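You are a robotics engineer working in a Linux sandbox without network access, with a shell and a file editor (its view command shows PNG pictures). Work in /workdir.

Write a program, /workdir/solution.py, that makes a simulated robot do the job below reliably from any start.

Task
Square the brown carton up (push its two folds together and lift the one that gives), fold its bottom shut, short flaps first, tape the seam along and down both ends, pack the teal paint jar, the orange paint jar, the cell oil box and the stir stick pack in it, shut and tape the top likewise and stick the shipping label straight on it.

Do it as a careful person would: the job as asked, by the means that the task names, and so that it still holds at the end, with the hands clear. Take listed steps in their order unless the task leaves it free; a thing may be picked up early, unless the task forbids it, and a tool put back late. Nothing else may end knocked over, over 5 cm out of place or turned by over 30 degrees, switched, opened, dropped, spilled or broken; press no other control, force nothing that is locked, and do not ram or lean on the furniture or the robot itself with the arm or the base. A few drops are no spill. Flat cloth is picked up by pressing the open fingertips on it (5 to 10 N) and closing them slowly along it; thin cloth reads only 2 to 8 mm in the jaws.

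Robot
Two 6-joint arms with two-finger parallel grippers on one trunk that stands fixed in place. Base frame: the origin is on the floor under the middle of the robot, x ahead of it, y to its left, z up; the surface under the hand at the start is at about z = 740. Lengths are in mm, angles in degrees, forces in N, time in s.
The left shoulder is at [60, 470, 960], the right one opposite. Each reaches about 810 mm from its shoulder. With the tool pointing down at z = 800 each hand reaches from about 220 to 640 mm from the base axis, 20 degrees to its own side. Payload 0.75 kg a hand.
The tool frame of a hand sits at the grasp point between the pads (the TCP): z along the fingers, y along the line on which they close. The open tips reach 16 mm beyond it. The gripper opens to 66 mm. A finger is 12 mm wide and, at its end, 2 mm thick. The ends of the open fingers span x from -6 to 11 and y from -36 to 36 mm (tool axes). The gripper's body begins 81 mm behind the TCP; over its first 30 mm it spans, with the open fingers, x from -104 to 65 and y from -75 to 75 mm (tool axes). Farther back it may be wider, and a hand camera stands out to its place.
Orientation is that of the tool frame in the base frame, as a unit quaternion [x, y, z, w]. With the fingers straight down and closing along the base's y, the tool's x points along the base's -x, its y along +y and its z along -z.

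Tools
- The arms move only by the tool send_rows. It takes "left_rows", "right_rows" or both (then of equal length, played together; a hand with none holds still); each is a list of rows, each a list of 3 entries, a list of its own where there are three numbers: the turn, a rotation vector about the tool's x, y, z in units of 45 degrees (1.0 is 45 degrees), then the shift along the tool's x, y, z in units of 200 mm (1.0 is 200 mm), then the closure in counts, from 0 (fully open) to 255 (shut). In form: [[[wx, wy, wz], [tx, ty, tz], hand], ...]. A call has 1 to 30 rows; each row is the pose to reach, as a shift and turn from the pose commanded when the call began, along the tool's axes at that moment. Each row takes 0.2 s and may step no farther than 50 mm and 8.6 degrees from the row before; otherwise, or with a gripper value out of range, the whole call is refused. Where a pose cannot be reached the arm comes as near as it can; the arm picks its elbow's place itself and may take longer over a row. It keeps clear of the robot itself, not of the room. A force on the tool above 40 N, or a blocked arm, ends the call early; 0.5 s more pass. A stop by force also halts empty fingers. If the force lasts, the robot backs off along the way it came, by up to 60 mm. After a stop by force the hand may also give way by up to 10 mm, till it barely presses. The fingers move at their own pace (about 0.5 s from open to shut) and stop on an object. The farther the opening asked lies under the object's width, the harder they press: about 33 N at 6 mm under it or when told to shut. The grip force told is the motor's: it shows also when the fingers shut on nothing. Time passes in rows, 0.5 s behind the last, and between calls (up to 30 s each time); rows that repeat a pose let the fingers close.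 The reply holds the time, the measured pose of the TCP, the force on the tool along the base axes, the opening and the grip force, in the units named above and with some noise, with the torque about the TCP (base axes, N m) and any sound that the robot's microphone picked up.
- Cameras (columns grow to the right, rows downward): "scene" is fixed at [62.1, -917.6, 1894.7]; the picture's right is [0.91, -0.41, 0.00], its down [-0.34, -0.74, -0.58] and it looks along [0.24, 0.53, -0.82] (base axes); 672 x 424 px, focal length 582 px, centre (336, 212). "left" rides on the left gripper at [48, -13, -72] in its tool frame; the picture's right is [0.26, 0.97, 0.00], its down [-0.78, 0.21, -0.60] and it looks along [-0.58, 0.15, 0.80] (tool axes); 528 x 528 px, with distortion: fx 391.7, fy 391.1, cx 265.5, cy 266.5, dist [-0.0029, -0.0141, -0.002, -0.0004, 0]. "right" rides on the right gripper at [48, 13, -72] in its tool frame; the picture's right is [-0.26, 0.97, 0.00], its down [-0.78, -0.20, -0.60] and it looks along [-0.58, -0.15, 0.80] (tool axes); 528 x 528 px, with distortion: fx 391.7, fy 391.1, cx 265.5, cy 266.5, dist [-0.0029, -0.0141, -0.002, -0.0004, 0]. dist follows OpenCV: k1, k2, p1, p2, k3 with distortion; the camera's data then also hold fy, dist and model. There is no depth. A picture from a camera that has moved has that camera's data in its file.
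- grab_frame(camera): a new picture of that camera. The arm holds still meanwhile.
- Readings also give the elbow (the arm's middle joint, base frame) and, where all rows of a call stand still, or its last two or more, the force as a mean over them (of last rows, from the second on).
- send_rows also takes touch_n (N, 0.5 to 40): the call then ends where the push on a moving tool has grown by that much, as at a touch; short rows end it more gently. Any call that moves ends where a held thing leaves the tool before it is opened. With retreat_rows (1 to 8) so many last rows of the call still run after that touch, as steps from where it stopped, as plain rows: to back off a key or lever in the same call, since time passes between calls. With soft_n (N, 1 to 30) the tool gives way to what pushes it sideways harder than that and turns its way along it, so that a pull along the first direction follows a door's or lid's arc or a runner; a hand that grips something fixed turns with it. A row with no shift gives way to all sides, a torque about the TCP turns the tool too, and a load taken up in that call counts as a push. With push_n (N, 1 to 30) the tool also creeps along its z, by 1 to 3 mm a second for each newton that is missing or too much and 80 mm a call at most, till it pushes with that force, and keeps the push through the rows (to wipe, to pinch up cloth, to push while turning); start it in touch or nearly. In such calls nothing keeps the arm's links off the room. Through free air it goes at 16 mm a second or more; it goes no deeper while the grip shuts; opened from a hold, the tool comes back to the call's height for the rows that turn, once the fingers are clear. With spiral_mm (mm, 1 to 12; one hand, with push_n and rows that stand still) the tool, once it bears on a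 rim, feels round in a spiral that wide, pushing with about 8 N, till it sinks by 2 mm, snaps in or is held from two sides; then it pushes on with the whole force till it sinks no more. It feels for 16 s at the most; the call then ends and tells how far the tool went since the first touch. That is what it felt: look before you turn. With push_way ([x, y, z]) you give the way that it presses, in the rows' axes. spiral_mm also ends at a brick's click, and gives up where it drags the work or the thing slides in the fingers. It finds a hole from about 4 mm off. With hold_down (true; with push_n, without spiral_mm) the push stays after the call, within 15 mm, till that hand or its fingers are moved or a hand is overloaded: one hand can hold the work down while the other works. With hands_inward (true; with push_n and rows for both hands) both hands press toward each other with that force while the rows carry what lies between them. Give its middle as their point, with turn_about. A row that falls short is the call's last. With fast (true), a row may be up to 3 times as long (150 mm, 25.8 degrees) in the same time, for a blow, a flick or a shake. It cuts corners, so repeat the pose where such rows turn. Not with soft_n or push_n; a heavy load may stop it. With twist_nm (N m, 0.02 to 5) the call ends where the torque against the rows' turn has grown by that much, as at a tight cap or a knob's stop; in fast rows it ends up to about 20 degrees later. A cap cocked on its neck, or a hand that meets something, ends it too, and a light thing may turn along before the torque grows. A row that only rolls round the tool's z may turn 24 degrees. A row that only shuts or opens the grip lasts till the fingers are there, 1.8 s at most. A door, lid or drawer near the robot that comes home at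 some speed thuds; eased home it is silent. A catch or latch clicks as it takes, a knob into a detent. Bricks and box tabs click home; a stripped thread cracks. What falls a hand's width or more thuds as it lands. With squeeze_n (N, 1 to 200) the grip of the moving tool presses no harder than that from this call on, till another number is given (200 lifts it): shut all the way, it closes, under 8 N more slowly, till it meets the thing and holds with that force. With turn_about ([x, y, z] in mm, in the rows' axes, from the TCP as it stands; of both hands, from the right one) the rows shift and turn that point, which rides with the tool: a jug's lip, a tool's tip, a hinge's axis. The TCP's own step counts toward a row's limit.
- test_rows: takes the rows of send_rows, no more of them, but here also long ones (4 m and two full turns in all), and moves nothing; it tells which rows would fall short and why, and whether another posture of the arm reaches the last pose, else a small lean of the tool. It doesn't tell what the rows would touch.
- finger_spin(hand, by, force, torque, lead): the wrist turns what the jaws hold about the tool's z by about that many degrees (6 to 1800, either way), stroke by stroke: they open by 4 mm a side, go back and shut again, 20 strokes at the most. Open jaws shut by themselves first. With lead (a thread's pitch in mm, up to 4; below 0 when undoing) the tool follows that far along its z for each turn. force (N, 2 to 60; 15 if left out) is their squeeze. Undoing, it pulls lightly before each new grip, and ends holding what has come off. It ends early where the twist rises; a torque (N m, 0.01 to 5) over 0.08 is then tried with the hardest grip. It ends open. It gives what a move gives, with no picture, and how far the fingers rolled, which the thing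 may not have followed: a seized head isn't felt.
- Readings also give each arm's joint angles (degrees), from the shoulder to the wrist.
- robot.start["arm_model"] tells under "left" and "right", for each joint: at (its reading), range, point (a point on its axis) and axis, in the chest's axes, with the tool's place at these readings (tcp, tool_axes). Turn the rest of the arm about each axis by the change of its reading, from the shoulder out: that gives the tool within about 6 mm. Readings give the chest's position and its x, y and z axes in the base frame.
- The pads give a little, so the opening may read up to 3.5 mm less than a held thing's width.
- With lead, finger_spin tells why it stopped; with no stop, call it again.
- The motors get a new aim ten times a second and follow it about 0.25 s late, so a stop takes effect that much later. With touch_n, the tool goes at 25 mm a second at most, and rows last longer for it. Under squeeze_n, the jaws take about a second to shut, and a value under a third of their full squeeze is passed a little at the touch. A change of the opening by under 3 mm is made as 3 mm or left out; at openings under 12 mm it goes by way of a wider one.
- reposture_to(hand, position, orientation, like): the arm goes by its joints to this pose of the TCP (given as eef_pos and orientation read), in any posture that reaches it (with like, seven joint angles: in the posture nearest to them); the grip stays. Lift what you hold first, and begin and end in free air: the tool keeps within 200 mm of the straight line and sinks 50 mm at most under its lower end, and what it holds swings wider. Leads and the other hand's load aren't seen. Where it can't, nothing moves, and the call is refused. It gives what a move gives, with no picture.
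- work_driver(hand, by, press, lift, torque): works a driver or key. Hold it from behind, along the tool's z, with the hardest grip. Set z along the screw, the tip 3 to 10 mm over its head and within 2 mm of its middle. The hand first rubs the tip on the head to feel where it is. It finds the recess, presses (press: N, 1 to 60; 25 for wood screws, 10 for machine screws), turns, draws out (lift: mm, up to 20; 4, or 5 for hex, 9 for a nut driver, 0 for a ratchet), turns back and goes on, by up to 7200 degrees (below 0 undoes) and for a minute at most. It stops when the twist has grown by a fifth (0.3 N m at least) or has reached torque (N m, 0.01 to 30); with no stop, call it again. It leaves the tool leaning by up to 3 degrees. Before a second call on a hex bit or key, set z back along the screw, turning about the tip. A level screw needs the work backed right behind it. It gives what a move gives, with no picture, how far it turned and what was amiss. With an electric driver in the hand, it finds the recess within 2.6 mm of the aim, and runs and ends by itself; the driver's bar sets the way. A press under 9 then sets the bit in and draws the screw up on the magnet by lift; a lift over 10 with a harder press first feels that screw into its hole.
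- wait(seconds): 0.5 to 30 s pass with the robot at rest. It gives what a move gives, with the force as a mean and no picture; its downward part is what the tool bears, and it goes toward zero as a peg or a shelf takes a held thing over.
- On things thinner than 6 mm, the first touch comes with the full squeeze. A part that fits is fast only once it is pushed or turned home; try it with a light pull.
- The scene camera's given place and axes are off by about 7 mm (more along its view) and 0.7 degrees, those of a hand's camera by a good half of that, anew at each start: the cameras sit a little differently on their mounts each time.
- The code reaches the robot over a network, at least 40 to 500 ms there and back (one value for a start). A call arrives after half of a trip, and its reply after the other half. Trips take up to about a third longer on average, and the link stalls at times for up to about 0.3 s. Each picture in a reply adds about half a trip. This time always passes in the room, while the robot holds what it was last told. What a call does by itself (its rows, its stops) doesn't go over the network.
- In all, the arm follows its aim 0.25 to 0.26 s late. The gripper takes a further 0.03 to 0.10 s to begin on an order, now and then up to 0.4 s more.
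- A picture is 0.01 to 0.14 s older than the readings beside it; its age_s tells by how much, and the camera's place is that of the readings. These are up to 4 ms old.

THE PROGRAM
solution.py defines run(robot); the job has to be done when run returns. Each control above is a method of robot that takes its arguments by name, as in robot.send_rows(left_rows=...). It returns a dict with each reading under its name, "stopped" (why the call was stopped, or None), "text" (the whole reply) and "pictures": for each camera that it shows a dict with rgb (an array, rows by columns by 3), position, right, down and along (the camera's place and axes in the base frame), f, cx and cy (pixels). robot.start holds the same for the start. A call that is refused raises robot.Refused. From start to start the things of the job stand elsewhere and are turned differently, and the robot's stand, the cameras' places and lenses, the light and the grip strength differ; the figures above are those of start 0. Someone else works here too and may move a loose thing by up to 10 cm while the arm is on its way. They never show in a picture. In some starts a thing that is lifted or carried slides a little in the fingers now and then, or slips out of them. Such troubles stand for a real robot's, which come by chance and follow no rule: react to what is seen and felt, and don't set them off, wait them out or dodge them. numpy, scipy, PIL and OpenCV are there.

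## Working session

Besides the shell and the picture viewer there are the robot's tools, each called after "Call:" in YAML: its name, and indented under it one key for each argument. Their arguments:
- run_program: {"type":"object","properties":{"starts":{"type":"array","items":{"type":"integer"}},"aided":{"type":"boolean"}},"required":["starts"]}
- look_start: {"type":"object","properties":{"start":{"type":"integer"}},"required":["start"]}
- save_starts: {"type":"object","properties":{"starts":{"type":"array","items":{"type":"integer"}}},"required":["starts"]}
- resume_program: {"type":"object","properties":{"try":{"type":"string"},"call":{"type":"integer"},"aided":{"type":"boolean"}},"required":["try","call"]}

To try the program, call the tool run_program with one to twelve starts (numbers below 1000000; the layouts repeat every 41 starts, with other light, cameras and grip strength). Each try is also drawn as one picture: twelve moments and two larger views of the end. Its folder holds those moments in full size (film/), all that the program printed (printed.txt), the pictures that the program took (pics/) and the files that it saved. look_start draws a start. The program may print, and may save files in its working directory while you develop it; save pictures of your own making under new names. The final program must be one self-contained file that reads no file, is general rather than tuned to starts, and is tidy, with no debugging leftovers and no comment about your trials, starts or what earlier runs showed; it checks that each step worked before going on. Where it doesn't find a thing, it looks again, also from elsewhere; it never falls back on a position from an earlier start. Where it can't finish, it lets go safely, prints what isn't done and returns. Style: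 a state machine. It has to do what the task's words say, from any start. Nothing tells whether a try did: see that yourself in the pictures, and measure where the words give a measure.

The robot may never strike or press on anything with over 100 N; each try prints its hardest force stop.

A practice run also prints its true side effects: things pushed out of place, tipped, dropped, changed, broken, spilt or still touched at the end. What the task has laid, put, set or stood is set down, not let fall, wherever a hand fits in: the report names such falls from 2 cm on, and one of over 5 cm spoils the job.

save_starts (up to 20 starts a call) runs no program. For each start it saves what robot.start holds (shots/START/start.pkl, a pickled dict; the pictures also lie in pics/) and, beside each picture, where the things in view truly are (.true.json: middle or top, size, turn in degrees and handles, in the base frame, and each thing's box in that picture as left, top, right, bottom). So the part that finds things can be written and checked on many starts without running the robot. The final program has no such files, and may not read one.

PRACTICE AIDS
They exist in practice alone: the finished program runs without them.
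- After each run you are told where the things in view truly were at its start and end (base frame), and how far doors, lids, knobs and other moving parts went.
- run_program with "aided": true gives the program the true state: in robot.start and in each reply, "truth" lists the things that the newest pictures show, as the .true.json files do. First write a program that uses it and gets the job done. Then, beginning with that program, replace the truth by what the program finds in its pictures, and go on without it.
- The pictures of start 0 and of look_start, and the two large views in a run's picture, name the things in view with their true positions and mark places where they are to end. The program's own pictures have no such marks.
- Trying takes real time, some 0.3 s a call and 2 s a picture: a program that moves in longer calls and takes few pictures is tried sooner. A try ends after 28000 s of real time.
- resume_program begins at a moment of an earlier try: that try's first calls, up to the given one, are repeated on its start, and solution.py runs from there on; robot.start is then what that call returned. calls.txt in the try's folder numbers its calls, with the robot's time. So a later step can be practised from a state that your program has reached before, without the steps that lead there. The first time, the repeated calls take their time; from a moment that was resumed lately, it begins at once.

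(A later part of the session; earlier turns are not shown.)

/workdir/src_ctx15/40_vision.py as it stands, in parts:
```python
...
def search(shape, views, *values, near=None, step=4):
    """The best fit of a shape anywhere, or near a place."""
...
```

Call:
run_program:
  starts: [117,121,119,122,128,140,143,147,150,161]
  aided: true

```text
start 117: the program ran to its end; ended at 1566 s after 900 calls; force stops 0; side effects: none; picture: runs/133_start117/film.png
truly, at the start (base frame, mm): brown carton middle [374.0, -181.0, 742.0], turned -96.0 degrees; teal paint jar middle [416.0, 227.0, 769.0], turned -100.0 degrees; brown carton inside top [329.0, -176.0, 818.0], turned -96.0 degrees; orange paint jar middle [398.0, 129.0, 769.0], turned -100.0 degrees; cell oil box middle [320.0, 259.0, 766.0], turned -100.0 degrees; stir stick pack middle [302.0, 157.0, 761.0], turned -100.0 degrees; shipping label middle [534.0, 11.0, 815.0], turned -102.0 degrees; brown carton left wall middle [377.0, -151.0, 748.0], turned to 2.0 degrees (shut 90.0, open 0.0); brown carton left top flap middle [461.0, -159.0, 748.0], turned to 0.0 degrees (shut 90.0, open 0.0); brown carton left bottom flap middle [292.0, -142.0, 748.0], turned to 0.0 degrees (shut 90.0, open 0.0); brown carton front top flap middle [462.0, -189.0, 742.0], turned to 0.0 degrees (shut 90.0, open 0.0); brown carton front bottom flap middle [285.0, -172.0, 742.0], turned to 0.0 degrees (shut 90.0, open 0.0); order board middle [353.0, 187.0, 744.0], turned -100.0 degrees; brown carton back wall middle [359.0, -330.0, 751.0], turned to 178.0 degrees (shut 90.0, open 0.0); brown carton back top flap middle [447.0, -339.0, 751.0], turned to 0.0 degrees (shut 90.0, open 0.0); brown carton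 back bottom flap middle [270.0, -321.0, 751.0], turned to 0.0 degrees (shut 90.0, open 0.0)
truly, at the end (base frame, mm): brown carton middle [404.0, -102.0, 792.0], turned -39.0 degrees; shipping label middle [375.0, -140.0, 845.0], turned -132.0 degrees; red tape gun middle [459.0, -565.0, 777.0], turned -6.0 degrees; brown carton back top flap middle [335.0, -194.0, 843.0], turned to 90.5 degrees (shut 90.0, open 0.0); tape gun board middle [441.0, -573.0, 744.0], turned -98.0 degrees; brown carton back wall middle [311.0, -224.0, 792.0], turned to 91.3 degrees (shut 90.0, open 0.0); brown carton front top flap middle [381.0, -132.0, 843.0], turned to 90.6 degrees (shut 90.0, open 0.0)
truly, parts that move: brown carton left wall turns from 90 (shut) to 0 (open) degrees: 2 at the start, 2 to 135 on the way, 88.7 at the end; brown carton left top flap turns from 90 (shut) to 0 (open) degrees: 0 at the start, 0 to 167.9 on the way, 95.7 at the end; brown carton left bottom flap turns from 90 (shut) to 0 (open) degrees: 0 at the start, 0 to 157.7 on the way, 89.7 at the end; brown carton front top flap turns from 90 (shut) to 0 (open) degrees: 0 at the start, -1.7 to 90.7 on the way, 90.6 at the end; brown carton front bottom flap turns from 90 (shut) to 0 (open) degrees: 0 at the start, -2.1 to 90.6 on the way, 90 at the end; brown carton back wall turns from 90 (shut) to 0 (open) degrees: 178 at the start, 45 to 178 on the way, 91.3 at the end; brown carton back top flap turns from 90 (shut) to 0 (open) degrees: 0 at the start, -1.4 to 90.6 on the way, 90.5 at the end; brown carton back bottom flap turns from 90 (shut) to 0 (open) degrees: 0 at the start, -18.3 to 90.6 on the way, 90 at the end

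start 121: the program ran to its end; ended at 1782 s after 932 calls; force stops 0; side effects: none; picture: runs/133_start121/film.png
truly, at the start (base frame, mm): brown carton middle [376.0, -233.0, 742.0], turned -74.0 degrees; teal paint jar middle [433.0, 134.0, 769.0], turned -161.0 degrees; brown carton inside top [333.0, -245.0, 818.0], turned -74.0 degrees; orange paint jar middle [339.0, 101.0, 769.0], turned -161.0 degrees; cell oil box middle [414.0, 234.0, 766.0], turned -161.0 degrees; stir stick pack middle [317.0, 200.0, 761.0], turned -161.0 degrees; shipping label middle [584.0, -3.0, 815.0], turned -53.0 degrees; brown carton left wall middle [368.0, -204.0, 748.0], turned to 2.0 degrees (shut 90.0, open 0.0); order board middle [368.0, 170.0, 744.0], turned -161.0 degrees; brown carton left top flap middle [449.0, -181.0, 748.0], turned to 0.0 degrees (shut 90.0, open 0.0); brown carton front top flap middle [461.0, -209.0, 742.0], turned to 0.0 degrees (shut 90.0, open 0.0); brown carton left bottom flap middle [286.0, -227.0, 748.0], turned to 0.0 degrees (shut 90.0, open 0.0); brown carton front bottom flap middle [290.0, -257.0, 742.0], turned to 0.0 degrees (shut 90.0, open 0.0); brown carton back wall middle [416.0, -377.0, 751.0], turned to 178.0 degrees (shut 90.0, open 0.0); brown carton back top flap middle [502.0, -353.0, 751.0], turned to 0.0 degrees (shut 90.0, open 0.0); brown carton back bottom flap middle [331.0, -401.0, 751.0], turned to 0.0 degrees (shut 90.0, open 0.0)
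truly, at the end (base frame, mm): brown carton middle [395.0, -226.0, 792.0], turned -41.0 degrees; shipping label middle [369.0, -261.0, 845.0], turned 46.0 degrees; brown carton back top flap middle [322.0, -316.0, 843.0], turned to 90.5 degrees (shut 90.0, open 0.0); brown carton right top flap middle [398.0, -331.0, 835.0], turned to 96.1 degrees (shut 90.0, open 0.0); brown carton front top flap middle [370.0, -255.0, 843.0], turned to 90.6 degrees (shut 90.0, open 0.0); brown carton right wall middle [427.0, -355.0, 792.0], turned to 88.9 degrees (shut 90.0, open 0.0); brown carton back wall middle [297.0, -345.0, 792.0], turned to 91.1 degrees (shut 90.0, open 0.0); brown carton left top flap middle [294.0, -240.0, 836.0], turned to 95.5 degrees (shut 90.0, open 0.0); red tape gun middle [433.0, -626.0, 777.0], turned 10.0 degrees; tape gun board middle [425.0, -625.0, 744.0], turned -85.0 degrees; brown carton left wall middle [265.0, -216.0, 792.0], turned to 88.9 degrees (shut 90.0, open 0.0)
truly, parts that move: brown carton left wall turns from 90 (shut) to 0 (open) degrees: 2 at the start, 2 to 135 on the way, 88.9 at the end; brown carton left top flap turns from 90 (shut) to 0 (open) degrees: 0 at the start, 0 to 164.8 on the way, 95.5 at the end; brown carton front top flap turns from 90 (shut) to 0 (open) degrees: 0 at the start, -2.4 to 90.7 on the way, 90.6 at the end; brown carton left bottom flap turns from 90 (shut) to 0 (open) degrees: 0 at the start, 0 to 157.7 on the way, 89.7 at the end; brown carton front bottom flap turns from 90 (shut) to 0 (open) degrees: 0 at the start, -2.5 to 90.6 on the way, 90 at the end; brown carton back wall turns from 90 (shut) to 0 (open) degrees: 178 at the start, 45 to 178 on the way, 91.1 at the end; brown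 carton back top flap turns from 90 (shut) to 0 (open) degrees: 0 at the start, -1.4 to 90.6 on the way, 90.5 at the end; brown carton back bottom flap turns from 90 (shut) to 0 (open) degrees: 0 at the start, -17.1 to 90.8 on the way, 90 at the end

start 119: the program ran to its end; ended at 1544 s after 881 calls; force stops 0; side effects: none; picture: runs/133_start119/film.png
truly, at the start (base frame, mm): brown carton middle [400.0, -217.0, 742.0], turned -90.0 degrees; teal paint jar middle [330.0, 114.0, 769.0], turned 98.0 degrees; brown carton inside top [355.0, -217.0, 818.0], turned -90.0 degrees; orange paint jar middle [317.0, 213.0, 769.0], turned 98.0 degrees; cell oil box middle [432.0, 113.0, 766.0], turned 98.0 degrees; stir stick pack middle [417.0, 215.0, 761.0], turned 98.0 degrees; shipping label middle [554.0, 3.0, 815.0], turned -90.0 degrees; brown carton left wall middle [400.0, -187.0, 748.0], turned to 2.0 degrees (shut 90.0, open 0.0); brown carton left bottom flap middle [315.0, -187.0, 748.0], turned to 0.0 degrees (shut 90.0, open 0.0); brown carton front bottom flap middle [311.0, -217.0, 742.0], turned to 0.0 degrees (shut 90.0, open 0.0); brown carton left top flap middle [485.0, -187.0, 748.0], turned to 0.0 degrees (shut 90.0, open 0.0); brown carton front top flap middle [489.0, -217.0, 742.0], turned to 0.0 degrees (shut 90.0, open 0.0); brown carton back wall middle [400.0, -367.0, 751.0], turned to 178.0 degrees (shut 90.0, open 0.0); brown carton back bottom flap middle [311.0, -367.0, 751.0], turned to 0.0 degrees (shut 90.0, open 0.0); brown carton back top flap middle [489.0, -367.0, 751.0], turned to 0.0 degrees (shut 90.0, open 0.0); brown carton right wall middle [400.0, -397.0, 744.0], turned to 2.0 degrees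 (shut 90.0, open 0.0)
truly, at the end (base frame, mm): brown carton middle [401.0, -103.0, 792.0], turned -38.0 degrees; shipping label middle [374.0, -139.0, 845.0], turned -128.0 degrees; red tape gun middle [445.0, -618.0, 777.0], turned 2.0 degrees; brown carton back top flap middle [336.0, -198.0, 843.0], turned to 90.4 degrees (shut 90.0, open 0.0); brown carton right top flap middle [411.0, -209.0, 835.0], turned to 95.9 degrees (shut 90.0, open 0.0); brown carton back wall middle [312.0, -229.0, 792.0], turned to 92.4 degrees (shut 90.0, open 0.0); brown carton right wall middle [442.0, -231.0, 792.0], turned to 87.6 degrees (shut 90.0, open 0.0); tape gun board middle [440.0, -627.0, 744.0], turned -90.0 degrees; brown carton front top flap middle [378.0, -133.0, 843.0], turned to 90.3 degrees (shut 90.0, open 0.0)
truly, parts that move: brown carton left wall turns from 90 (shut) to 0 (open) degrees: 2 at the start, 2 to 135 on the way, 87.6 at the end; brown carton left bottom flap turns from 90 (shut) to 0 (open) degrees: 0 at the start, 0 to 158.6 on the way, 89.7 at the end; brown carton front bottom flap turns from 90 (shut) to 0 (open) degrees: 0 at the start, -2.1 to 90.4 on the way, 90 at the end; brown carton left top flap turns from 90 (shut) to 0 (open) degrees: 0 at the start, 0 to 166.1 on the way, 91.5 at the end; brown carton front top flap turns from 90 (shut) to 0 (open) degrees: 0 at the start, -1.5 to 90.4 on the way, 90.3 at the end; brown carton back wall turns from 90 (shut) to 0 (open) degrees: 178 at the start, 45 to 178 on the way, 92.4 at the end; brown carton back bottom flap turns from 90 (shut) to 0 (open) degrees: 0 at the start, -21.6 to 90.4 on the way, 90 at the end; brown carton back top flap turns from 90 (shut) to 0 (open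) degrees: 0 at the start, -1.2 to 90.5 on the way, 90.4 at the end

start 122: the program ran to its end; ended at 1954 s after 913 calls; force stops 0; side effects: none; picture: runs/133_start122/film.png
truly, at the start (base frame, mm): brown carton middle [348.0, -165.0, 742.0], turned -70.0 degrees; teal paint jar middle [427.0, 43.0, 769.0], turned 176.0 degrees; brown carton inside top [306.0, -180.0, 818.0], turned -70.0 degrees; orange paint jar middle [327.0, 51.0, 769.0], turned 176.0 degrees; cell oil box middle [449.0, 142.0, 766.0], turned 176.0 degrees; stir stick pack middle [347.0, 150.0, 761.0], turned 176.0 degrees; shipping label middle [562.0, 58.0, 815.0], turned -100.0 degrees; brown carton left wall middle [337.0, -136.0, 748.0], turned to 2.0 degrees (shut 90.0, open 0.0); brown carton back wall middle [399.0, -306.0, 751.0], turned to 178.0 degrees (shut 90.0, open 0.0); brown carton left bottom flap middle [257.0, -166.0, 748.0], turned to 0.0 degrees (shut 90.0, open 0.0); brown carton front bottom flap middle [264.0, -195.0, 742.0], turned to 0.0 degrees (shut 90.0, open 0.0); brown carton back bottom flap middle [316.0, -336.0, 751.0], turned to 0.0 degrees (shut 90.0, open 0.0); brown carton left top flap middle [417.0, -107.0, 748.0], turned to 0.0 degrees (shut 90.0, open 0.0); brown carton front top flap middle [431.0, -134.0, 742.0], turned to 0.0 degrees (shut 90.0, open 0.0); brown carton back top flap middle [482.0, -275.0, 751.0], turned to 0.0 degrees (shut 90.0, open 0.0); brown carton right wall middle [409.0, -334.0, 744.0], turned to 2.0 degrees (shut 90.0, open 0.0)
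truly, at the end (base frame, mm): brown carton middle [405.0, -103.0, 792.0], turned -38.0 degrees; shipping label middle [380.0, -139.0, 845.0], turned -130.0 degrees; red tape gun middle [459.0, -550.0, 777.0], turned 9.0 degrees; brown carton back top flap middle [339.0, -198.0, 843.0], turned to 90.5 degrees (shut 90.0, open 0.0); brown carton right top flap middle [414.0, -209.0, 833.0], turned to 98.8 degrees (shut 90.0, open 0.0); tape gun board middle [451.0, -560.0, 744.0], turned -85.0 degrees; brown carton back wall middle [315.0, -228.0, 792.0], turned to 92.1 degrees (shut 90.0, open 0.0); brown carton right wall middle [445.0, -231.0, 792.0], turned to 87.9 degrees (shut 90.0, open 0.0); rumpled yellow t-shirt middle [607.0, 333.0, 776.0], its own corners (two of the hem, then the upper outer ends) [[607.0, 413.0, 742.0], [618.0, 340.0, 742.0], [515.0, 286.0, 741.0], [690.0, 388.0, 741.0]], the middle of its top edge [594.0, 251.0, 745.0], 19% lying open; brown carton front top flap middle [381.0, -133.0, 843.0], turned to 90.5 degrees (shut 90.0, open 0.0)
truly, parts that move: brown carton left wall turns from 90 (shut) to 0 (open) degrees: 2 at the start, 2 to 135 on the way, 87.9 at the end; brown carton back wall turns from 90 (shut) to 0 (open) degrees: 178 at the start, 45 to 178 on the way, 92.1 at the end; brown carton left bottom flap turns from 90 (shut) to 0 (open) degrees: 0 at the start, 0 to 158 on the way, 89.7 at the end; brown carton front bottom flap turns from 90 (shut) to 0 (open) degrees: 0 at the start, -2.5 to 90.4 on the way, 90 at the end; brown carton back bottom flap turns from 90 (shut) to 0 (open) degrees: 0 at the start, -20.5 to 90.6 on the way, 90 at the end; brown carton left top flap turns from 90 (shut) to 0 (open) degrees: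 0 at the start, 0 to 168.9 on the way, 96.1 at the end; brown carton front top flap turns from 90 (shut) to 0 (open) degrees: 0 at the start, -1.3 to 90.6 on the way, 90.5 at the end; brown carton back top flap turns from 90 (shut) to 0 (open) degrees: 0 at the start, -2.5 to 90.6 on the way, 90.5 at the end

start 128: the program ran to its end; ended at 1841 s after 925 calls; force stops 0; side effects: none; picture: runs/133_start128/film.png
truly, at the start (base frame, mm): brown carton middle [457.0, -317.0, 742.0], turned -59.0 degrees; teal paint jar middle [445.0, 121.0, 769.0], turned -96.0 degrees; brown carton inside top [419.0, -340.0, 818.0], turned -59.0 degrees; orange paint jar middle [434.0, 21.0, 769.0], turned -96.0 degrees; cell oil box middle [347.0, 146.0, 766.0], turned -96.0 degrees; stir stick pack middle [336.0, 44.0, 761.0], turned -96.0 degrees; shipping label middle [564.0, -69.0, 815.0], turned -80.0 degrees; brown carton left bottom flap middle [369.0, -335.0, 748.0], turned to 0.0 degrees (shut 90.0, open 0.0); brown carton front bottom flap middle [381.0, -362.0, 742.0], turned to 0.0 degrees (shut 90.0, open 0.0); brown carton back bottom flap middle [458.0, -491.0, 751.0], turned to 0.0 degrees (shut 90.0, open 0.0); brown carton left wall middle [441.0, -291.0, 748.0], turned to 2.0 degrees (shut 90.0, open 0.0); brown carton back wall middle [534.0, -445.0, 751.0], turned to 178.0 degrees (shut 90.0, open 0.0); order board middle [385.0, 77.0, 744.0], turned -96.0 degrees; brown carton left top flap middle [514.0, -247.0, 748.0], turned to 0.0 degrees (shut 90.0, open 0.0); brown carton front top flap middle [533.0, -271.0, 742.0], turned to 0.0 degrees (shut 90.0, open 0.0); brown carton back top flap middle [610.0, -399.0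, 751.0], turned to 0.0 degrees (shut 90.0, open 0.0)
truly, at the end (base frame, mm): brown carton middle [395.0, -219.0, 792.0], turned -38.0 degrees; shipping label middle [372.0, -253.0, 845.0], turned 48.0 degrees; brown carton back top flap middle [326.0, -311.0, 843.0], turned to 90.6 degrees (shut 90.0, open 0.0); brown carton right top flap middle [403.0, -322.0, 834.0], turned to 97.2 degrees (shut 90.0, open 0.0); brown carton front top flap middle [372.0, -249.0, 843.0], turned to 90.8 degrees (shut 90.0, open 0.0); brown carton back wall middle [302.0, -341.0, 792.0], turned to 90.9 degrees (shut 90.0, open 0.0); brown carton right wall middle [433.0, -346.0, 792.0], turned to 89.1 degrees (shut 90.0, open 0.0)
truly, parts that move: brown carton left bottom flap turns from 90 (shut) to 0 (open) degrees: 0 at the start, 0 to 163.9 on the way, 89.7 at the end; brown carton front bottom flap turns from 90 (shut) to 0 (open) degrees: 0 at the start, -2.1 to 90.7 on the way, 90 at the end; brown carton back bottom flap turns from 90 (shut) to 0 (open) degrees: 0 at the start, -16.5 to 90.8 on the way, 90 at the end; brown carton left wall turns from 90 (shut) to 0 (open) degrees: 2 at the start, 2 to 135 on the way, 89.1 at the end; brown carton back wall turns from 90 (shut) to 0 (open) degrees: 178 at the start, 45 to 178 on the way, 90.9 at the end; brown carton left top flap turns from 90 (shut) to 0 (open) degrees: 0 at the start, 0 to 166.8 on the way, 98.5 at the end; brown carton front top flap turns from 90 (shut) to 0 (open) degrees: 0 at the start, -1.7 to 90.9 on the way, 90.8 at the end; brown carton back top flap turns from 90 (shut) to 0 (open) degrees: 0 at the start, -1.4 to 90.7 on the way, 90.6 at the end

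start 140: the program ran to its end; ended at 1627 s after 938 calls; force stops 0; side effects: none; picture: runs/133_start140/film.png
truly, at the start (base frame, mm): brown carton middle [446.0, -241.0, 742.0], turned -112.0 degrees; teal paint jar middle [429.0, 70.0, 769.0], turned -79.0 degrees; brown carton inside top [405.0, -224.0, 818.0], turned -112.0 degrees; orange paint jar middle [449.0, -28.0, 769.0], turned -79.0 degrees; cell oil box middle [328.0, 65.0, 766.0], turned -79.0 degrees; stir stick pack middle [349.0, -36.0, 761.0], turned -79.0 degrees; shipping label middle [582.0, -40.0, 815.0], turned -69.0 degrees; order board middle [385.0, 10.0, 744.0], turned -79.0 degrees; brown carton front bottom flap middle [364.0, -207.0, 742.0], turned to 0.0 degrees (shut 90.0, open 0.0); brown carton back bottom flap middle [307.0, -346.0, 751.0], turned to 0.0 degrees (shut 90.0, open 0.0); brown carton left bottom flap middle [379.0, -181.0, 748.0], turned to 0.0 degrees (shut 90.0, open 0.0); brown carton back wall middle [389.0, -380.0, 751.0], turned to 178.0 degrees (shut 90.0, open 0.0); brown carton left wall middle [457.0, -213.0, 748.0], turned to 2.0 degrees (shut 90.0, open 0.0); brown carton left top flap middle [536.0, -246.0, 748.0], turned to 0.0 degrees (shut 90.0, open 0.0); brown carton front top flap middle [528.0, -275.0, 742.0], turned to 0.0 degrees (shut 90.0, open 0.0); brown carton back top flap middle [471.0, -414.0, 751.0], turned to 0.0 degrees (shut 90.0, open 0.0)
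truly, at the end (base frame, mm): brown carton middle [403.0, -220.0, 792.0], turned -41.0 degrees; shipping label middle [381.0, -257.0, 845.0], turned 45.0 degrees; brown carton back top flap middle [332.0, -311.0, 843.0], turned to 90.4 degrees (shut 90.0, open 0.0); brown carton front top flap middle [378.0, -249.0, 843.0], turned to 90.3 degrees (shut 90.0, open 0.0); brown carton right wall middle [436.0, -350.0, 792.0], turned to 87.8 degrees (shut 90.0, open 0.0); red tape gun middle [457.0, -641.0, 777.0], turned 20.0 degrees; brown carton left wall middle [274.0, -211.0, 792.0], turned to 87.8 degrees (shut 90.0, open 0.0); tape gun board middle [452.0, -657.0, 744.0], turned -74.0 degrees
truly, parts that move: brown carton front bottom flap turns from 90 (shut) to 0 (open) degrees: 0 at the start, -2.1 to 90.4 on the way, 90 at the end; brown carton back bottom flap turns from 90 (shut) to 0 (open) degrees: 0 at the start, -15.6 to 90.4 on the way, 90 at the end; brown carton left bottom flap turns from 90 (shut) to 0 (open) degrees: 0 at the start, 0 to 163.5 on the way, 89.7 at the end; brown carton back wall turns from 90 (shut) to 0 (open) degrees: 178 at the start, 45 to 178 on the way, 92.2 at the end; brown carton left wall turns from 90 (shut) to 0 (open) degrees: 2 at the start, 2 to 135 on the way, 87.8 at the end; brown carton left top flap turns from 90 (shut) to 0 (open) degrees: 0 at the start, 0 to 160 on the way, 90.6 at the end; brown carton front top flap turns from 90 (shut) to 0 (open) degrees: 0 at the start, -1.7 to 90.4 on the way, 90.3 at the end; brown carton back top flap turns from 90 (shut) to 0 (open) degrees: 0 at the start, -1.5 to 90.5 on the way, 90.4 at the end

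start 143: the program ran to its end; ended at 1776 s after 918 calls; force stops 0; side effects: none; picture: runs/133_start143/film.png
truly, at the start (base frame, mm): brown carton middle [410.0, -280.0, 742.0], turned -92.0 degrees; teal paint jar middle [440.0, 47.0, 769.0], turned -70.0 degrees; brown carton inside top [366.0, -278.0, 818.0], turned -92.0 degrees; orange paint jar middle [474.0, -47.0, 769.0], turned -70.0 degrees; cell oil box middle [341.0, 27.0, 766.0], turned -70.0 degrees; stir stick pack middle [375.0, -70.0, 761.0], turned -70.0 degrees; shipping label middle [614.0, -68.0, 815.0], turned -59.0 degrees; brown carton left bottom flap middle [327.0, -247.0, 748.0], turned to 0.0 degrees (shut 90.0, open 0.0); brown carton left wall middle [412.0, -250.0, 748.0], turned to 2.0 degrees (shut 90.0, open 0.0); brown carton front bottom flap middle [322.0, -277.0, 742.0], turned to 0.0 degrees (shut 90.0, open 0.0); brown carton left top flap middle [496.0, -253.0, 748.0], turned to 0.0 degrees (shut 90.0, open 0.0); brown carton back bottom flap middle [316.0, -427.0, 751.0], turned to 0.0 degrees (shut 90.0, open 0.0); brown carton back wall middle [405.0, -430.0, 751.0], turned to 178.0 degrees (shut 90.0, open 0.0); brown carton front top flap middle [499.0, -283.0, 742.0], turned to 0.0 degrees (shut 90.0, open 0.0); order board middle [405.0, -19.0, 744.0], turned -70.0 degrees; brown carton right bottom flap middle [319.0, -457.0, 744.0], turned to -0.0 degrees (shut 90.0, open 0.0)
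truly, at the end (base frame, mm): brown carton middle [415.0, -232.0, 792.0], turned -38.0 degrees; shipping label middle [393.0, -271.0, 845.0], turned 48.0 degrees; brown carton back top flap middle [347.0, -326.0, 843.0], turned to 90.5 degrees (shut 90.0, open 0.0); brown carton right top flap middle [423.0, -337.0, 835.0], turned to 97.0 degrees (shut 90.0, open 0.0); brown carton front top flap middle [391.0, -262.0, 843.0], turned to 90.4 degrees (shut 90.0, open 0.0); brown carton back wall middle [323.0, -356.0, 792.0], turned to 91.7 degrees (shut 90.0, open 0.0); brown carton right wall middle [453.0, -360.0, 792.0], turned to 88.3 degrees (shut 90.0, open 0.0); red tape gun middle [523.0, -674.0, 777.0], turned -16.0 degrees
truly, parts that move: brown carton left bottom flap turns from 90 (shut) to 0 (open) degrees: 0 at the start, 0 to 159.7 on the way, 89.7 at the end; brown carton left wall turns from 90 (shut) to 0 (open) degrees: 2 at the start, 2 to 135 on the way, 88.3 at the end; brown carton front bottom flap turns from 90 (shut) to 0 (open) degrees: 0 at the start, -2.1 to 90.4 on the way, 90 at the end; brown carton left top flap turns from 90 (shut) to 0 (open) degrees: 0 at the start, 0 to 168.7 on the way, 93 at the end; brown carton back bottom flap turns from 90 (shut) to 0 (open) degrees: 0 at the start, -18.2 to 90.5 on the way, 90 at the end; brown carton back wall turns from 90 (shut) to 0 (open) degrees: 178 at the start, 45 to 178 on the way, 91.7 at the end; brown carton front top flap turns from 90 (shut) to 0 (open) degrees: 0 at the start, -1.7 to 90.5 on the way, 90.4 at the end; brown carton right bottom flap turns from 90 (shut) to 0 (open) degrees: -0 at the start, -0 to 168 on the way, 89.7 at the end

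start 147: the program ran to its end; ended at 1876 s after 1010 calls; force stops 0; side effects: none; picture: runs/133_start147/film.png
truly, at the start (base frame, mm): teal paint jar middle [311.0, 23.0, 769.0], turned 81.0 degrees; brown carton inside top [341.0, -335.0, 818.0], turned -54.0 degrees; orange paint jar middle [327.0, 121.0, 769.0], turned 81.0 degrees; cell oil box middle [407.0, -8.0, 766.0], turned 81.0 degrees; stir stick pack middle [424.0, 94.0, 761.0], turned 81.0 degrees; shipping label middle [552.0, -142.0, 815.0], turned -98.0 degrees; brown carton back wall middle [465.0, -429.0, 751.0], turned to 178.0 degrees (shut 90.0, open 0.0); brown carton left wall middle [359.0, -284.0, 748.0], turned to 2.0 degrees (shut 90.0, open 0.0); brown carton back top flap middle [537.0, -377.0, 751.0], turned to 0.0 degrees (shut 90.0, open 0.0); order board middle [373.0, 63.0, 744.0], turned 81.0 degrees; brown carton front top flap middle [449.0, -256.0, 742.0], turned to 0.0 degrees (shut 90.0, open 0.0); brown carton back bottom flap middle [394.0, -482.0, 751.0], turned to 0.0 degrees (shut 90.0, open 0.0); brown carton left top flap middle [428.0, -234.0, 748.0], turned to 0.0 degrees (shut 90.0, open 0.0); brown carton front bottom flap middle [305.0, -361.0, 742.0], turned to 0.0 degrees (shut 90.0, open 0.0); brown carton left bottom flap middle [291.0, -334.0, 748.0], turned to 0.0 degrees (shut 90.0, open 0.0); brown carton right bottom flap middle [415.0, -504.0, 744.0], turned to -0.0 degrees (shut 90.0, open 0.0)
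truly, at the end (base frame, mm): brown carton middle [401.0, -223.0, 792.0], turned -40.0 degrees; shipping label middle [377.0, -258.0, 845.0], turned 47.0 degrees; brown carton back top flap middle [330.0, -315.0, 843.0], turned to 90.5 degrees (shut 90.0, open 0.0); brown carton right top flap middle [405.0, -329.0, 835.0], turned to 96.5 degrees (shut 90.0, open 0.0); brown carton front top flap middle [376.0, -253.0, 843.0], turned to 90.4 degrees (shut 90.0, open 0.0); brown carton right wall middle [435.0, -352.0, 792.0], turned to 88.2 degrees (shut 90.0, open 0.0); brown carton back wall middle [306.0, -344.0, 792.0], turned to 91.8 degrees (shut 90.0, open 0.0); brown carton left top flap middle [301.0, -239.0, 837.0], turned to 93.6 degrees (shut 90.0, open 0.0); brown carton left wall middle [271.0, -215.0, 792.0], turned to 88.2 degrees (shut 90.0, open 0.0); red tape gun middle [452.0, -729.0, 777.0], turned 9.0 degrees
truly, parts that move: brown carton back wall turns from 90 (shut) to 0 (open) degrees: 178 at the start, 45 to 178 on the way, 91.8 at the end; brown carton left wall turns from 90 (shut) to 0 (open) degrees: 2 at the start, 2 to 135 on the way, 88.2 at the end; brown carton back top flap turns from 90 (shut) to 0 (open) degrees: 0 at the start, -1.8 to 90.6 on the way, 90.5 at the end; brown carton front top flap turns from 90 (shut) to 0 (open) degrees: 0 at the start, -1.8 to 90.5 on the way, 90.4 at the end; brown carton back bottom flap turns from 90 (shut) to 0 (open) degrees: 0 at the start, -19.2 to 90.5 on the way, 90 at the end; brown carton left top flap turns from 90 (shut) to 0 (open) degrees: 0 at the start, 0 to 168.5 on the way, 93.6 at the end; brown carton front bottom flap turns from 90 (shut) to 0 (open) degrees: 0 at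 the start, -5.7 to 90.4 on the way, 90 at the end; brown carton left bottom flap turns from 90 (shut) to 0 (open) degrees: 0 at the start, 0 to 160.9 on the way, 89.7 at the end

start 150: the program ran to its end; ended at 1891 s after 1076 calls; force stops 0; side effects: none; picture: runs/133_start150/film.png
truly, at the start (base frame, mm): brown carton middle [358.0, -359.0, 742.0], turned -77.0 degrees; teal paint jar middle [431.0, 28.0, 769.0], turned -88.0 degrees; brown carton inside top [315.0, -368.0, 818.0], turned -77.0 degrees; orange paint jar middle [435.0, -72.0, 769.0], turned -88.0 degrees; cell oil box middle [331.0, 39.0, 766.0], turned -88.0 degrees; stir stick pack middle [335.0, -64.0, 761.0], turned -88.0 degrees; shipping label middle [553.0, -119.0, 815.0], turned -98.0 degrees; order board middle [378.0, -24.0, 744.0], turned -88.0 degrees; brown carton back wall middle [391.0, -505.0, 751.0], turned to 178.0 degrees (shut 90.0, open 0.0); brown carton left wall middle [352.0, -329.0, 748.0], turned to 2.0 degrees (shut 90.0, open 0.0); brown carton back bottom flap middle [304.0, -524.0, 751.0], turned to 0.0 degrees (shut 90.0, open 0.0); brown carton front bottom flap middle [272.0, -378.0, 742.0], turned to 0.0 degrees (shut 90.0, open 0.0); brown carton left bottom flap middle [269.0, -348.0, 748.0], turned to 0.0 degrees (shut 90.0, open 0.0); brown carton right wall middle [398.0, -535.0, 744.0], turned to 2.0 degrees (shut 90.0, open 0.0); brown carton back top flap middle [478.0, -486.0, 751.0], turned to 0.0 degrees (shut 90.0, open 0.0); brown carton left top flap middle [435.0, -311.0, 748.0], turned to 0.0 degrees (shut 90.0, open 0.0)
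truly, at the end (base frame, mm): brown carton middle [412.0, -220.0, 792.0], turned -43.0 degrees; shipping label middle [381.0, -249.0, 844.0], turned -136.0 degrees; brown carton back top flap middle [333.0, -305.0, 842.0], turned to 90.9 degrees (shut 90.0, open 0.0); brown carton right top flap middle [410.0, -324.0, 832.0], turned to 100.1 degrees (shut 90.0, open 0.0); brown carton front top flap middle [386.0, -248.0, 842.0], turned to 90.9 degrees (shut 90.0, open 0.0); brown carton right wall middle [437.0, -350.0, 792.0], turned to 89.8 degrees (shut 90.0, open 0.0); brown carton back wall middle [307.0, -332.0, 792.0], turned to 90.2 degrees (shut 90.0, open 0.0); brown carton left top flap middle [309.0, -229.0, 833.0], turned to 99.6 degrees (shut 90.0, open 0.0); brown carton left wall middle [282.0, -203.0, 792.0], turned to 89.8 degrees (shut 90.0, open 0.0); red tape gun middle [453.0, -734.0, 777.0], turned 9.0 degrees
truly, parts that move: brown carton back wall turns from 90 (shut) to 0 (open) degrees: 178 at the start, 45 to 178 on the way, 90.2 at the end; brown carton left wall turns from 90 (shut) to 0 (open) degrees: 2 at the start, 2 to 135 on the way, 89.8 at the end; brown carton back bottom flap turns from 90 (shut) to 0 (open) degrees: 0 at the start, -16.2 to 90.6 on the way, 90 at the end; brown carton front bottom flap turns from 90 (shut) to 0 (open) degrees: 0 at the start, -2.3 to 90.6 on the way, 90 at the end; brown carton left bottom flap turns from 90 (shut) to 0 (open) degrees: 0 at the start, 0 to 157.8 on the way, 89.7 at the end; brown carton right wall turns from 90 (shut) to 0 (open) degrees: 2 at the start, 2 to 135 on the way, 89.8 at the end; brown carton back top flap turns from 90 (shut) to 0 (open) degrees: 0 at the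 start, -1.6 to 91 on the way, 90.9 at the end; brown carton left top flap turns from 90 (shut) to 0 (open) degrees: 0 at the start, 0 to 166.9 on the way, 99.6 at the end

start 161: the program ran to its end; ended at 1730 s after 951 calls; force stops 0; side effects: none; picture: runs/133_start161/film.png
truly, at the start (base frame, mm): brown carton middle [404.0, -241.0, 742.0], turned -95.0 degrees; teal paint jar middle [477.0, 38.0, 769.0], turned -89.0 degrees; brown carton inside top [360.0, -237.0, 818.0], turned -95.0 degrees; orange paint jar middle [479.0, -62.0, 769.0], turned -89.0 degrees; cell oil box middle [377.0, 51.0, 766.0], turned -89.0 degrees; stir stick pack middle [379.0, -52.0, 761.0], turned -89.0 degrees; shipping label middle [620.0, -70.0, 815.0], turned -55.0 degrees; brown carton back wall middle [392.0, -390.0, 751.0], turned to 178.0 degrees (shut 90.0, open 0.0); order board middle [423.0, -13.0, 744.0], turned -89.0 degrees; brown carton right wall middle [390.0, -420.0, 744.0], turned to 2.0 degrees (shut 90.0, open 0.0); brown carton back bottom flap middle [304.0, -383.0, 751.0], turned to 0.0 degrees (shut 90.0, open 0.0); brown carton back top flap middle [481.0, -397.0, 751.0], turned to 0.0 degrees (shut 90.0, open 0.0); brown carton right bottom flap middle [305.0, -413.0, 744.0], turned to -0.0 degrees (shut 90.0, open 0.0); brown carton right top flap middle [475.0, -427.0, 744.0], turned to -0.0 degrees (shut 90.0, open 0.0); brown carton left wall middle [407.0, -211.0, 748.0], turned to 2.0 degrees (shut 90.0, open 0.0); brown carton front bottom flap middle [316.0, -234.0, 742.0], turned to 0.0 degrees (shut 90.0, open 0.0)
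truly, at the end (base frame, mm): brown carton middle [414.0, -230.0, 792.0], turned -36.0 degrees; shipping label middle [390.0, -266.0, 845.0], turned 51.0 degrees; brown carton back top flap middle [346.0, -323.0, 843.0], turned to 90.6 degrees (shut 90.0, open 0.0); brown carton right top flap middle [424.0, -333.0, 836.0], turned to 95.4 degrees (shut 90.0, open 0.0); brown carton front top flap middle [392.0, -261.0, 843.0], turned to 90.6 degrees (shut 90.0, open 0.0); brown carton back wall middle [323.0, -354.0, 792.0], turned to 90.1 degrees (shut 90.0, open 0.0); brown carton right wall middle [455.0, -355.0, 792.0], turned to 89.9 degrees (shut 90.0, open 0.0); brown carton left top flap middle [314.0, -251.0, 836.0], turned to 94.8 degrees (shut 90.0, open 0.0); red tape gun middle [494.0, -612.0, 777.0], turned 16.0 degrees; tape gun board middle [493.0, -622.0, 744.0], turned -78.0 degrees
truly, parts that move: brown carton back wall turns from 90 (shut) to 0 (open) degrees: 178 at the start, 45 to 178 on the way, 90.1 at the end; brown carton right wall turns from 90 (shut) to 0 (open) degrees: 2 at the start, 2 to 135 on the way, 89.9 at the end; brown carton back bottom flap turns from 90 (shut) to 0 (open) degrees: 0 at the start, -17.3 to 90.6 on the way, 90 at the end; brown carton back top flap turns from 90 (shut) to 0 (open) degrees: 0 at the start, -2 to 90.7 on the way, 90.6 at the end; brown carton right bottom flap turns from 90 (shut) to 0 (open) degrees: -0 at the start, -0 to 169 on the way, 89.7 at the end; brown carton right top flap turns from 90 (shut) to 0 (open) degrees: -0 at the start, -0 to 170.3 on the way, 95.4 at the end; brown carton left wall turns from 90 (shut) to 0 (open) degrees: 2 at the start, 2 to 135 on the way, 89.9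 at the end; brown carton front bottom flap turns from 90 (shut) to 0 (open) degrees: 0 at the start, -2.1 to 90.6 on the way, 90 at the end
```

```bash
cd /workdir; grep -E 'TROUBLE|FAILED|SHORT|thud|STOPPED' runs/133*/log.txt | cut -c1-200; python3 dev/p.py 133 | cut -c1-220
```

```text
runs/133_start117/log.txt:    SHORT 390 ["left hand out of reach, approached as far as the arm can: row 6 (row 6: the arm would meet the robot's body; short by 12.0 mm and 2.0 degrees)"]
runs/133_start117/log.txt:! TROUBLE 392 turn over: a pose was out of reach ['76:75', '76:67', '76:49', '20:103']
runs/133_start121/log.txt:    STOPPED 407 stopped in row 8 (left hand): the held thing left the tool; the commanded pose is now the measured o
runs/133_start121/log.txt:! TROUBLE 409 pack teal jar: stopped in row 8 (left hand): the held thing left the tool; the commanded pose is now the measured one ['76:194', '76:155', '76:119', '20:107']
runs/133_start121/log.txt:    STOPPED 750 stopped in row 8 (right hand): the held thing left the tool; the commanded pose is now the measured 
runs/133_start121/log.txt:! TROUBLE 752 tape top: stopped in row 8 (right hand): the held thing left the tool; the commanded pose is now the measured one ['74:165', '74:48', '20:107', '20:103']
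runs/133_start147/log.txt:! TROUBLE 621 pack stir sticks: the stir stick pack seems to have moved ['76:195', '76:181', '76:108', '65:113']
runs/133_start150/log.txt:! TROUBLE 373 tape bottom: the tape does not cover the seam ['74:168', '74:156', '00:25']
runs/133_start150/log.txt:! TROUBLE 764 fold top short flaps: a short flap does not go in far enough ['72:101', '72:82', '00:25']
runs/133_start161/log.txt:! TROUBLE 488 pack orange jar: the orange paint jar seems to have moved ['76:195', '76:181', '76:108', '65:113']
117 t[-16 44 3 6] o[-15 -30 3 6] c[-5 -35 45 6 0] s[41 20 7 0 -1] est[-3 2]
119 t[-15 47 3 6] o[-14 -28 3 5] c[-6 -33 45 5 -1] s[40 20 7 0 1] est[-1 2]
121 t[-17 42 2 7] o[-13 -29 3 8] c[-6 -34 45 6 -1] s[43 19 8 1 -2] est[-1 5]
122 t[-17 41 3 6] o[-15 -29 3 5] c[-4 -33 45 5 0] s[44 18 7 0 0] est[-2 2]
128 t[-16 40 3 7] o[-16 -29 3 7] c[-7 -32 45 7 -1] s[43 20 8 1 -2] est[-2 1]
140 t[-15 45 3 6] o[-13 -29 3 5] c[-3 -31 45 5 -1] s[43 18 7 0 0] est[-1 2]
143 t[-15 46 3 6] o[-13 -27 3 5] c[-5 -32 45 5 -1] s[42 16 7 0 0] est[-2 2]
147 t[-18 45 3 6] o[-19 -32 3 6] c[-3 -35 45 6 0] s[41 19 7 0 -1] est[-2 3]
150 t[-16 43 3 6] o[-13 -28 3 5] c[-4 -31 45 5 0] s[41 20 8 0 0] est[-2 1]
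161 t[-17 42 3 6] o[-12 -30 3 5] c[-3 -32 45 5 -1] s[43 18 8 0 -3] est[-1 0]
```

```bash
cd /workdir && cat > dev/fl.py <<'E'
"fl.py RUNGLOB: top short flaps: max, after creasing, after longs, end"
import sys,glob,re
for d in sorted(sum([glob.glob(f'/workdir/runs/{x}*') for x in sys.argv[1].split(',')],[])):
    st=None; mx=[0,0]; last={}; cur=[0]*4
    for l in open(d+'/log.txt'):
        if l.startswith('=='): st=l[3:].split(' @')[0]
        m=re.search(r'T:([-\d,]+)',l)
        if m:
            for i,x in enumerate(m[1].split(',')):
                if x!='-': cur[i]=int(x)
            mx=[max(a,b) for a,b in zip(mx,cur)]; last[st]=list(cur)
    print(d[-12:],mx,*[last.get(s) for s in('fold top short flaps','fold top long flaps','tape top','press label')])
E
python3 dev/fl.py 129,133; grep -A400 '== fold top short' runs/133_start128/log.txt | grep -B100 -m1 '== fold top long' | tail -48 | head -32 | sed 's/^\(#[0-9]*\) l .* r /\1 r /; s/B:[-0-9,]* //'
```

```text
129_start100 [150, 169] [85, 94, 0, 0] [87, 94, 53, 47] [92, 94, 90, 90] [92, 94, 90, 90]
129_start101 [150, 171] [83, 96, 0, 0] [87, 96, 52, 47] [94, 96, 90, 90] [93, 95, 90, 90]
129_start103 [149, 170] [86, 95, 0, 0] [87, 95, 53, 48] [93, 95, 90, 90] [93, 95, 90, 90]
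129_start105 [149, 170] [86, 95, 0, 0] [87, 95, 53, 48] [94, 95, 90, 90] [94, 95, 90, 90]
129_start108 [150, 170] [86, 95, 0, 0] [88, 95, 53, 48] [92, 95, 90, 90] [92, 95, 90, 90]
129_start110 [149, 170] [86, 96, 0, 0] [87, 96, 53, 48] [95, 96, 90, 90] [93, 96, 90, 90]
129_start111 [149, 170] [88, 99, 0, 0] [88, 99, 53, 48] [94, 99, 90, 90] [93, 99, 90, 90]
/129_start91 [149, 171] [86, 96, 0, 0] [88, 96, 52, 48] [92, 96, 90, 90] [91, 96, 90, 90]
/129_start96 [0, 0] None None None None
/129_start98 [149, 169] [85, 97, 0, 0] [87, 96, 53, 48] [95, 96, 90, 90] [94, 96, 90, 90]
133_start117 [167, 170] [92, 95, 0, 0] [92, 95, 53, 46] [96, 95, 90, 90] [95, 95, 90, 90]
133_start119 [166, 171] [91, 96, 0, 0] [91, 96, 52, 47] [91, 95, 90, 90] [91, 95, 90, 90]
133_start121 [164, 170] [93, 96, 0, 0] [93, 96, 53, 48] [96, 96, 90, 90] [95, 96, 90, 90]
133_start122 [168, 171] [96, 98, 0, 0] [95, 98, 53, 49] [96, 98, 90, 90] [96, 98, 90, 90]
133_start128 [166, 170] [93, 97, 0, 0] [93, 97, 53, 48] [100, 97, 90, 90] [98, 97, 90, 90]
133_start140 [160, 170] [89, 94, 0, 0] [89, 94, 52, 47] [91, 94, 90, 90] [90, 94, 90, 90]
133_start143 [168, 170] [93, 97, 0, 0] [92, 97, 53, 48] [94, 97, 90, 90] [93, 97, 90, 90]
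133_start147 [168, 170] [93, 96, 0, 0] [93, 96, 53, 48] [94, 96, 90, 90] [93, 96, 90, 90]
133_start150 [166, 170] [92, 99, 0, 0] [92, 99, 53, 48] [100, 100, 91, 91] [99, 100, 90, 90]
133_start161 [168, 170] [94, 95, 0, 0] [94, 95, 53, 46] [95, 95, 90, 90] [94, 95, 90, 90]
#663 r [315 -367 944] e[-1 1 -2] F[0 0 5] g0 W89 T:54,0,0,0
#664 r [313 -361 897] e[-2 0 -1] F[1 1 5] g0 W89 T:54,0,0,0
#665 r [314 -359 898] e[0 1 -1] F[-6 -3 -2] g0 W89 T:54,0,0,0
#666 r [313 -345 899] e[-1 0 0] F[-5 -2 -1] g0 W89 T:54,0,0,0
#667 r [312 -328 899] e[0 -3 0] F[-5 -7 -2] g0 W89 T:54,12,0,0
#668 r [311 -312 893] e[0 -4 0] F[-5 -8 1] g0 W89 T:54,26,0,0
#669 r [310 -296 883] e[0 -2 1] F[-5 -8 3] g0 W89 T:54,45,0,0
#670 r [311 -287 875] e[2 0 1] F[-1 -6 4] g0 W89 T:54,57,0,0
#671 r [374 -328 898] e[-3 2 -1] F[-6 -3 -2] g0 W89 T:54,26,0,0
#672 r [372 -306 886] e[-2 -2 -1] F[-6 -3 2] g0 W89 T:54,30,0,0
#673 r [374 -292 875] e[1 -2 0] F[-6 -5 3] g0 W89 T:54,48,0,0
#674 r [375 -283 864] e[2 -2 3] F[2 -1 7] g0 W89 T:54,64,0,0
#675 r [374 -275 848] e[2 -3 0] F[2 -3 6] g0 W89 T:54,84,0,0
#676 r [372 -266 831] e[0 3 0] F[2 -2 6] g0 W89 T:54,102,0,0
#677 r [371 -266 856] e[-1 4 0] F[0 -1 -5] g0 W89 T:54,77,0,0
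#678 r [372 -288 850] e[-2 4 4] F[5 6 1] g0 W89 T:54,79,0,0
#679 r [373 -290 832] e[-1 5 3] F[-6 -2 4] g0 W89 T:54,106,0,0
#680 r [373 -296 818] e[-1 4 1] F[2 4 6] g0 W89 T:54,130,0,0
#681 r [375 -305 810] e[0 4 1] F[0 4 7] g0 W89 T:54,148,0,0
#682 r [375 -311 807] e[-1 4 1] F[2 6 3] g0 W89 T:54,160,0,0
#683 r [375 -318 804] e[-1 2 0] F[4 10 0] g0 W89 T:54,170,0,0
#684 r [375 -318 804] e[-1 5 0] F[2 12 1] g0 W89 T:54,170,0,-1
#685 r [374 -319 804] e[-2 4 0] F[-7 7 -4] g0 W89 T:54,170,0,-1
#686 r [373 -272 902] e[0 1 0] F[1 0 -5] g0 W89 T:54,97,0,-1
#687 r [362 -156 903] e[-1 -1 1] F[-4 -7 0] g0 W89 T:54,97,0,-1
#688 r [364 -155 848] e[1 0 1] F[2 0 6] g0 W89 T:83,97,0,-1
#689 r [364 -155 832] e[1 -2 3] F[4 4 1] g0 W89 T:105,97,0,-1
#690 r [364 -148 818] e[1 -1 1] F[-6 -6 4] g0 W89 T:128,97,0,-1
#691 r [363 -140 810] e[1 -1 1] F[-6 -7 4] g0 W89 T:145,97,0,0
#692 r [364 -135 804] e[2 -3 -2] F[-5 -8 4] g0 W89 T:154,97,0,0
#693 r [363 -130 802] e[2 -3 -2] F[-5 -10 2] g0 W89 T:159,97,0,0
#694 r [362 -126 803] e[1 -2 -2] F[-4 -9 0] g0 W89 T:163,97,0,0
```

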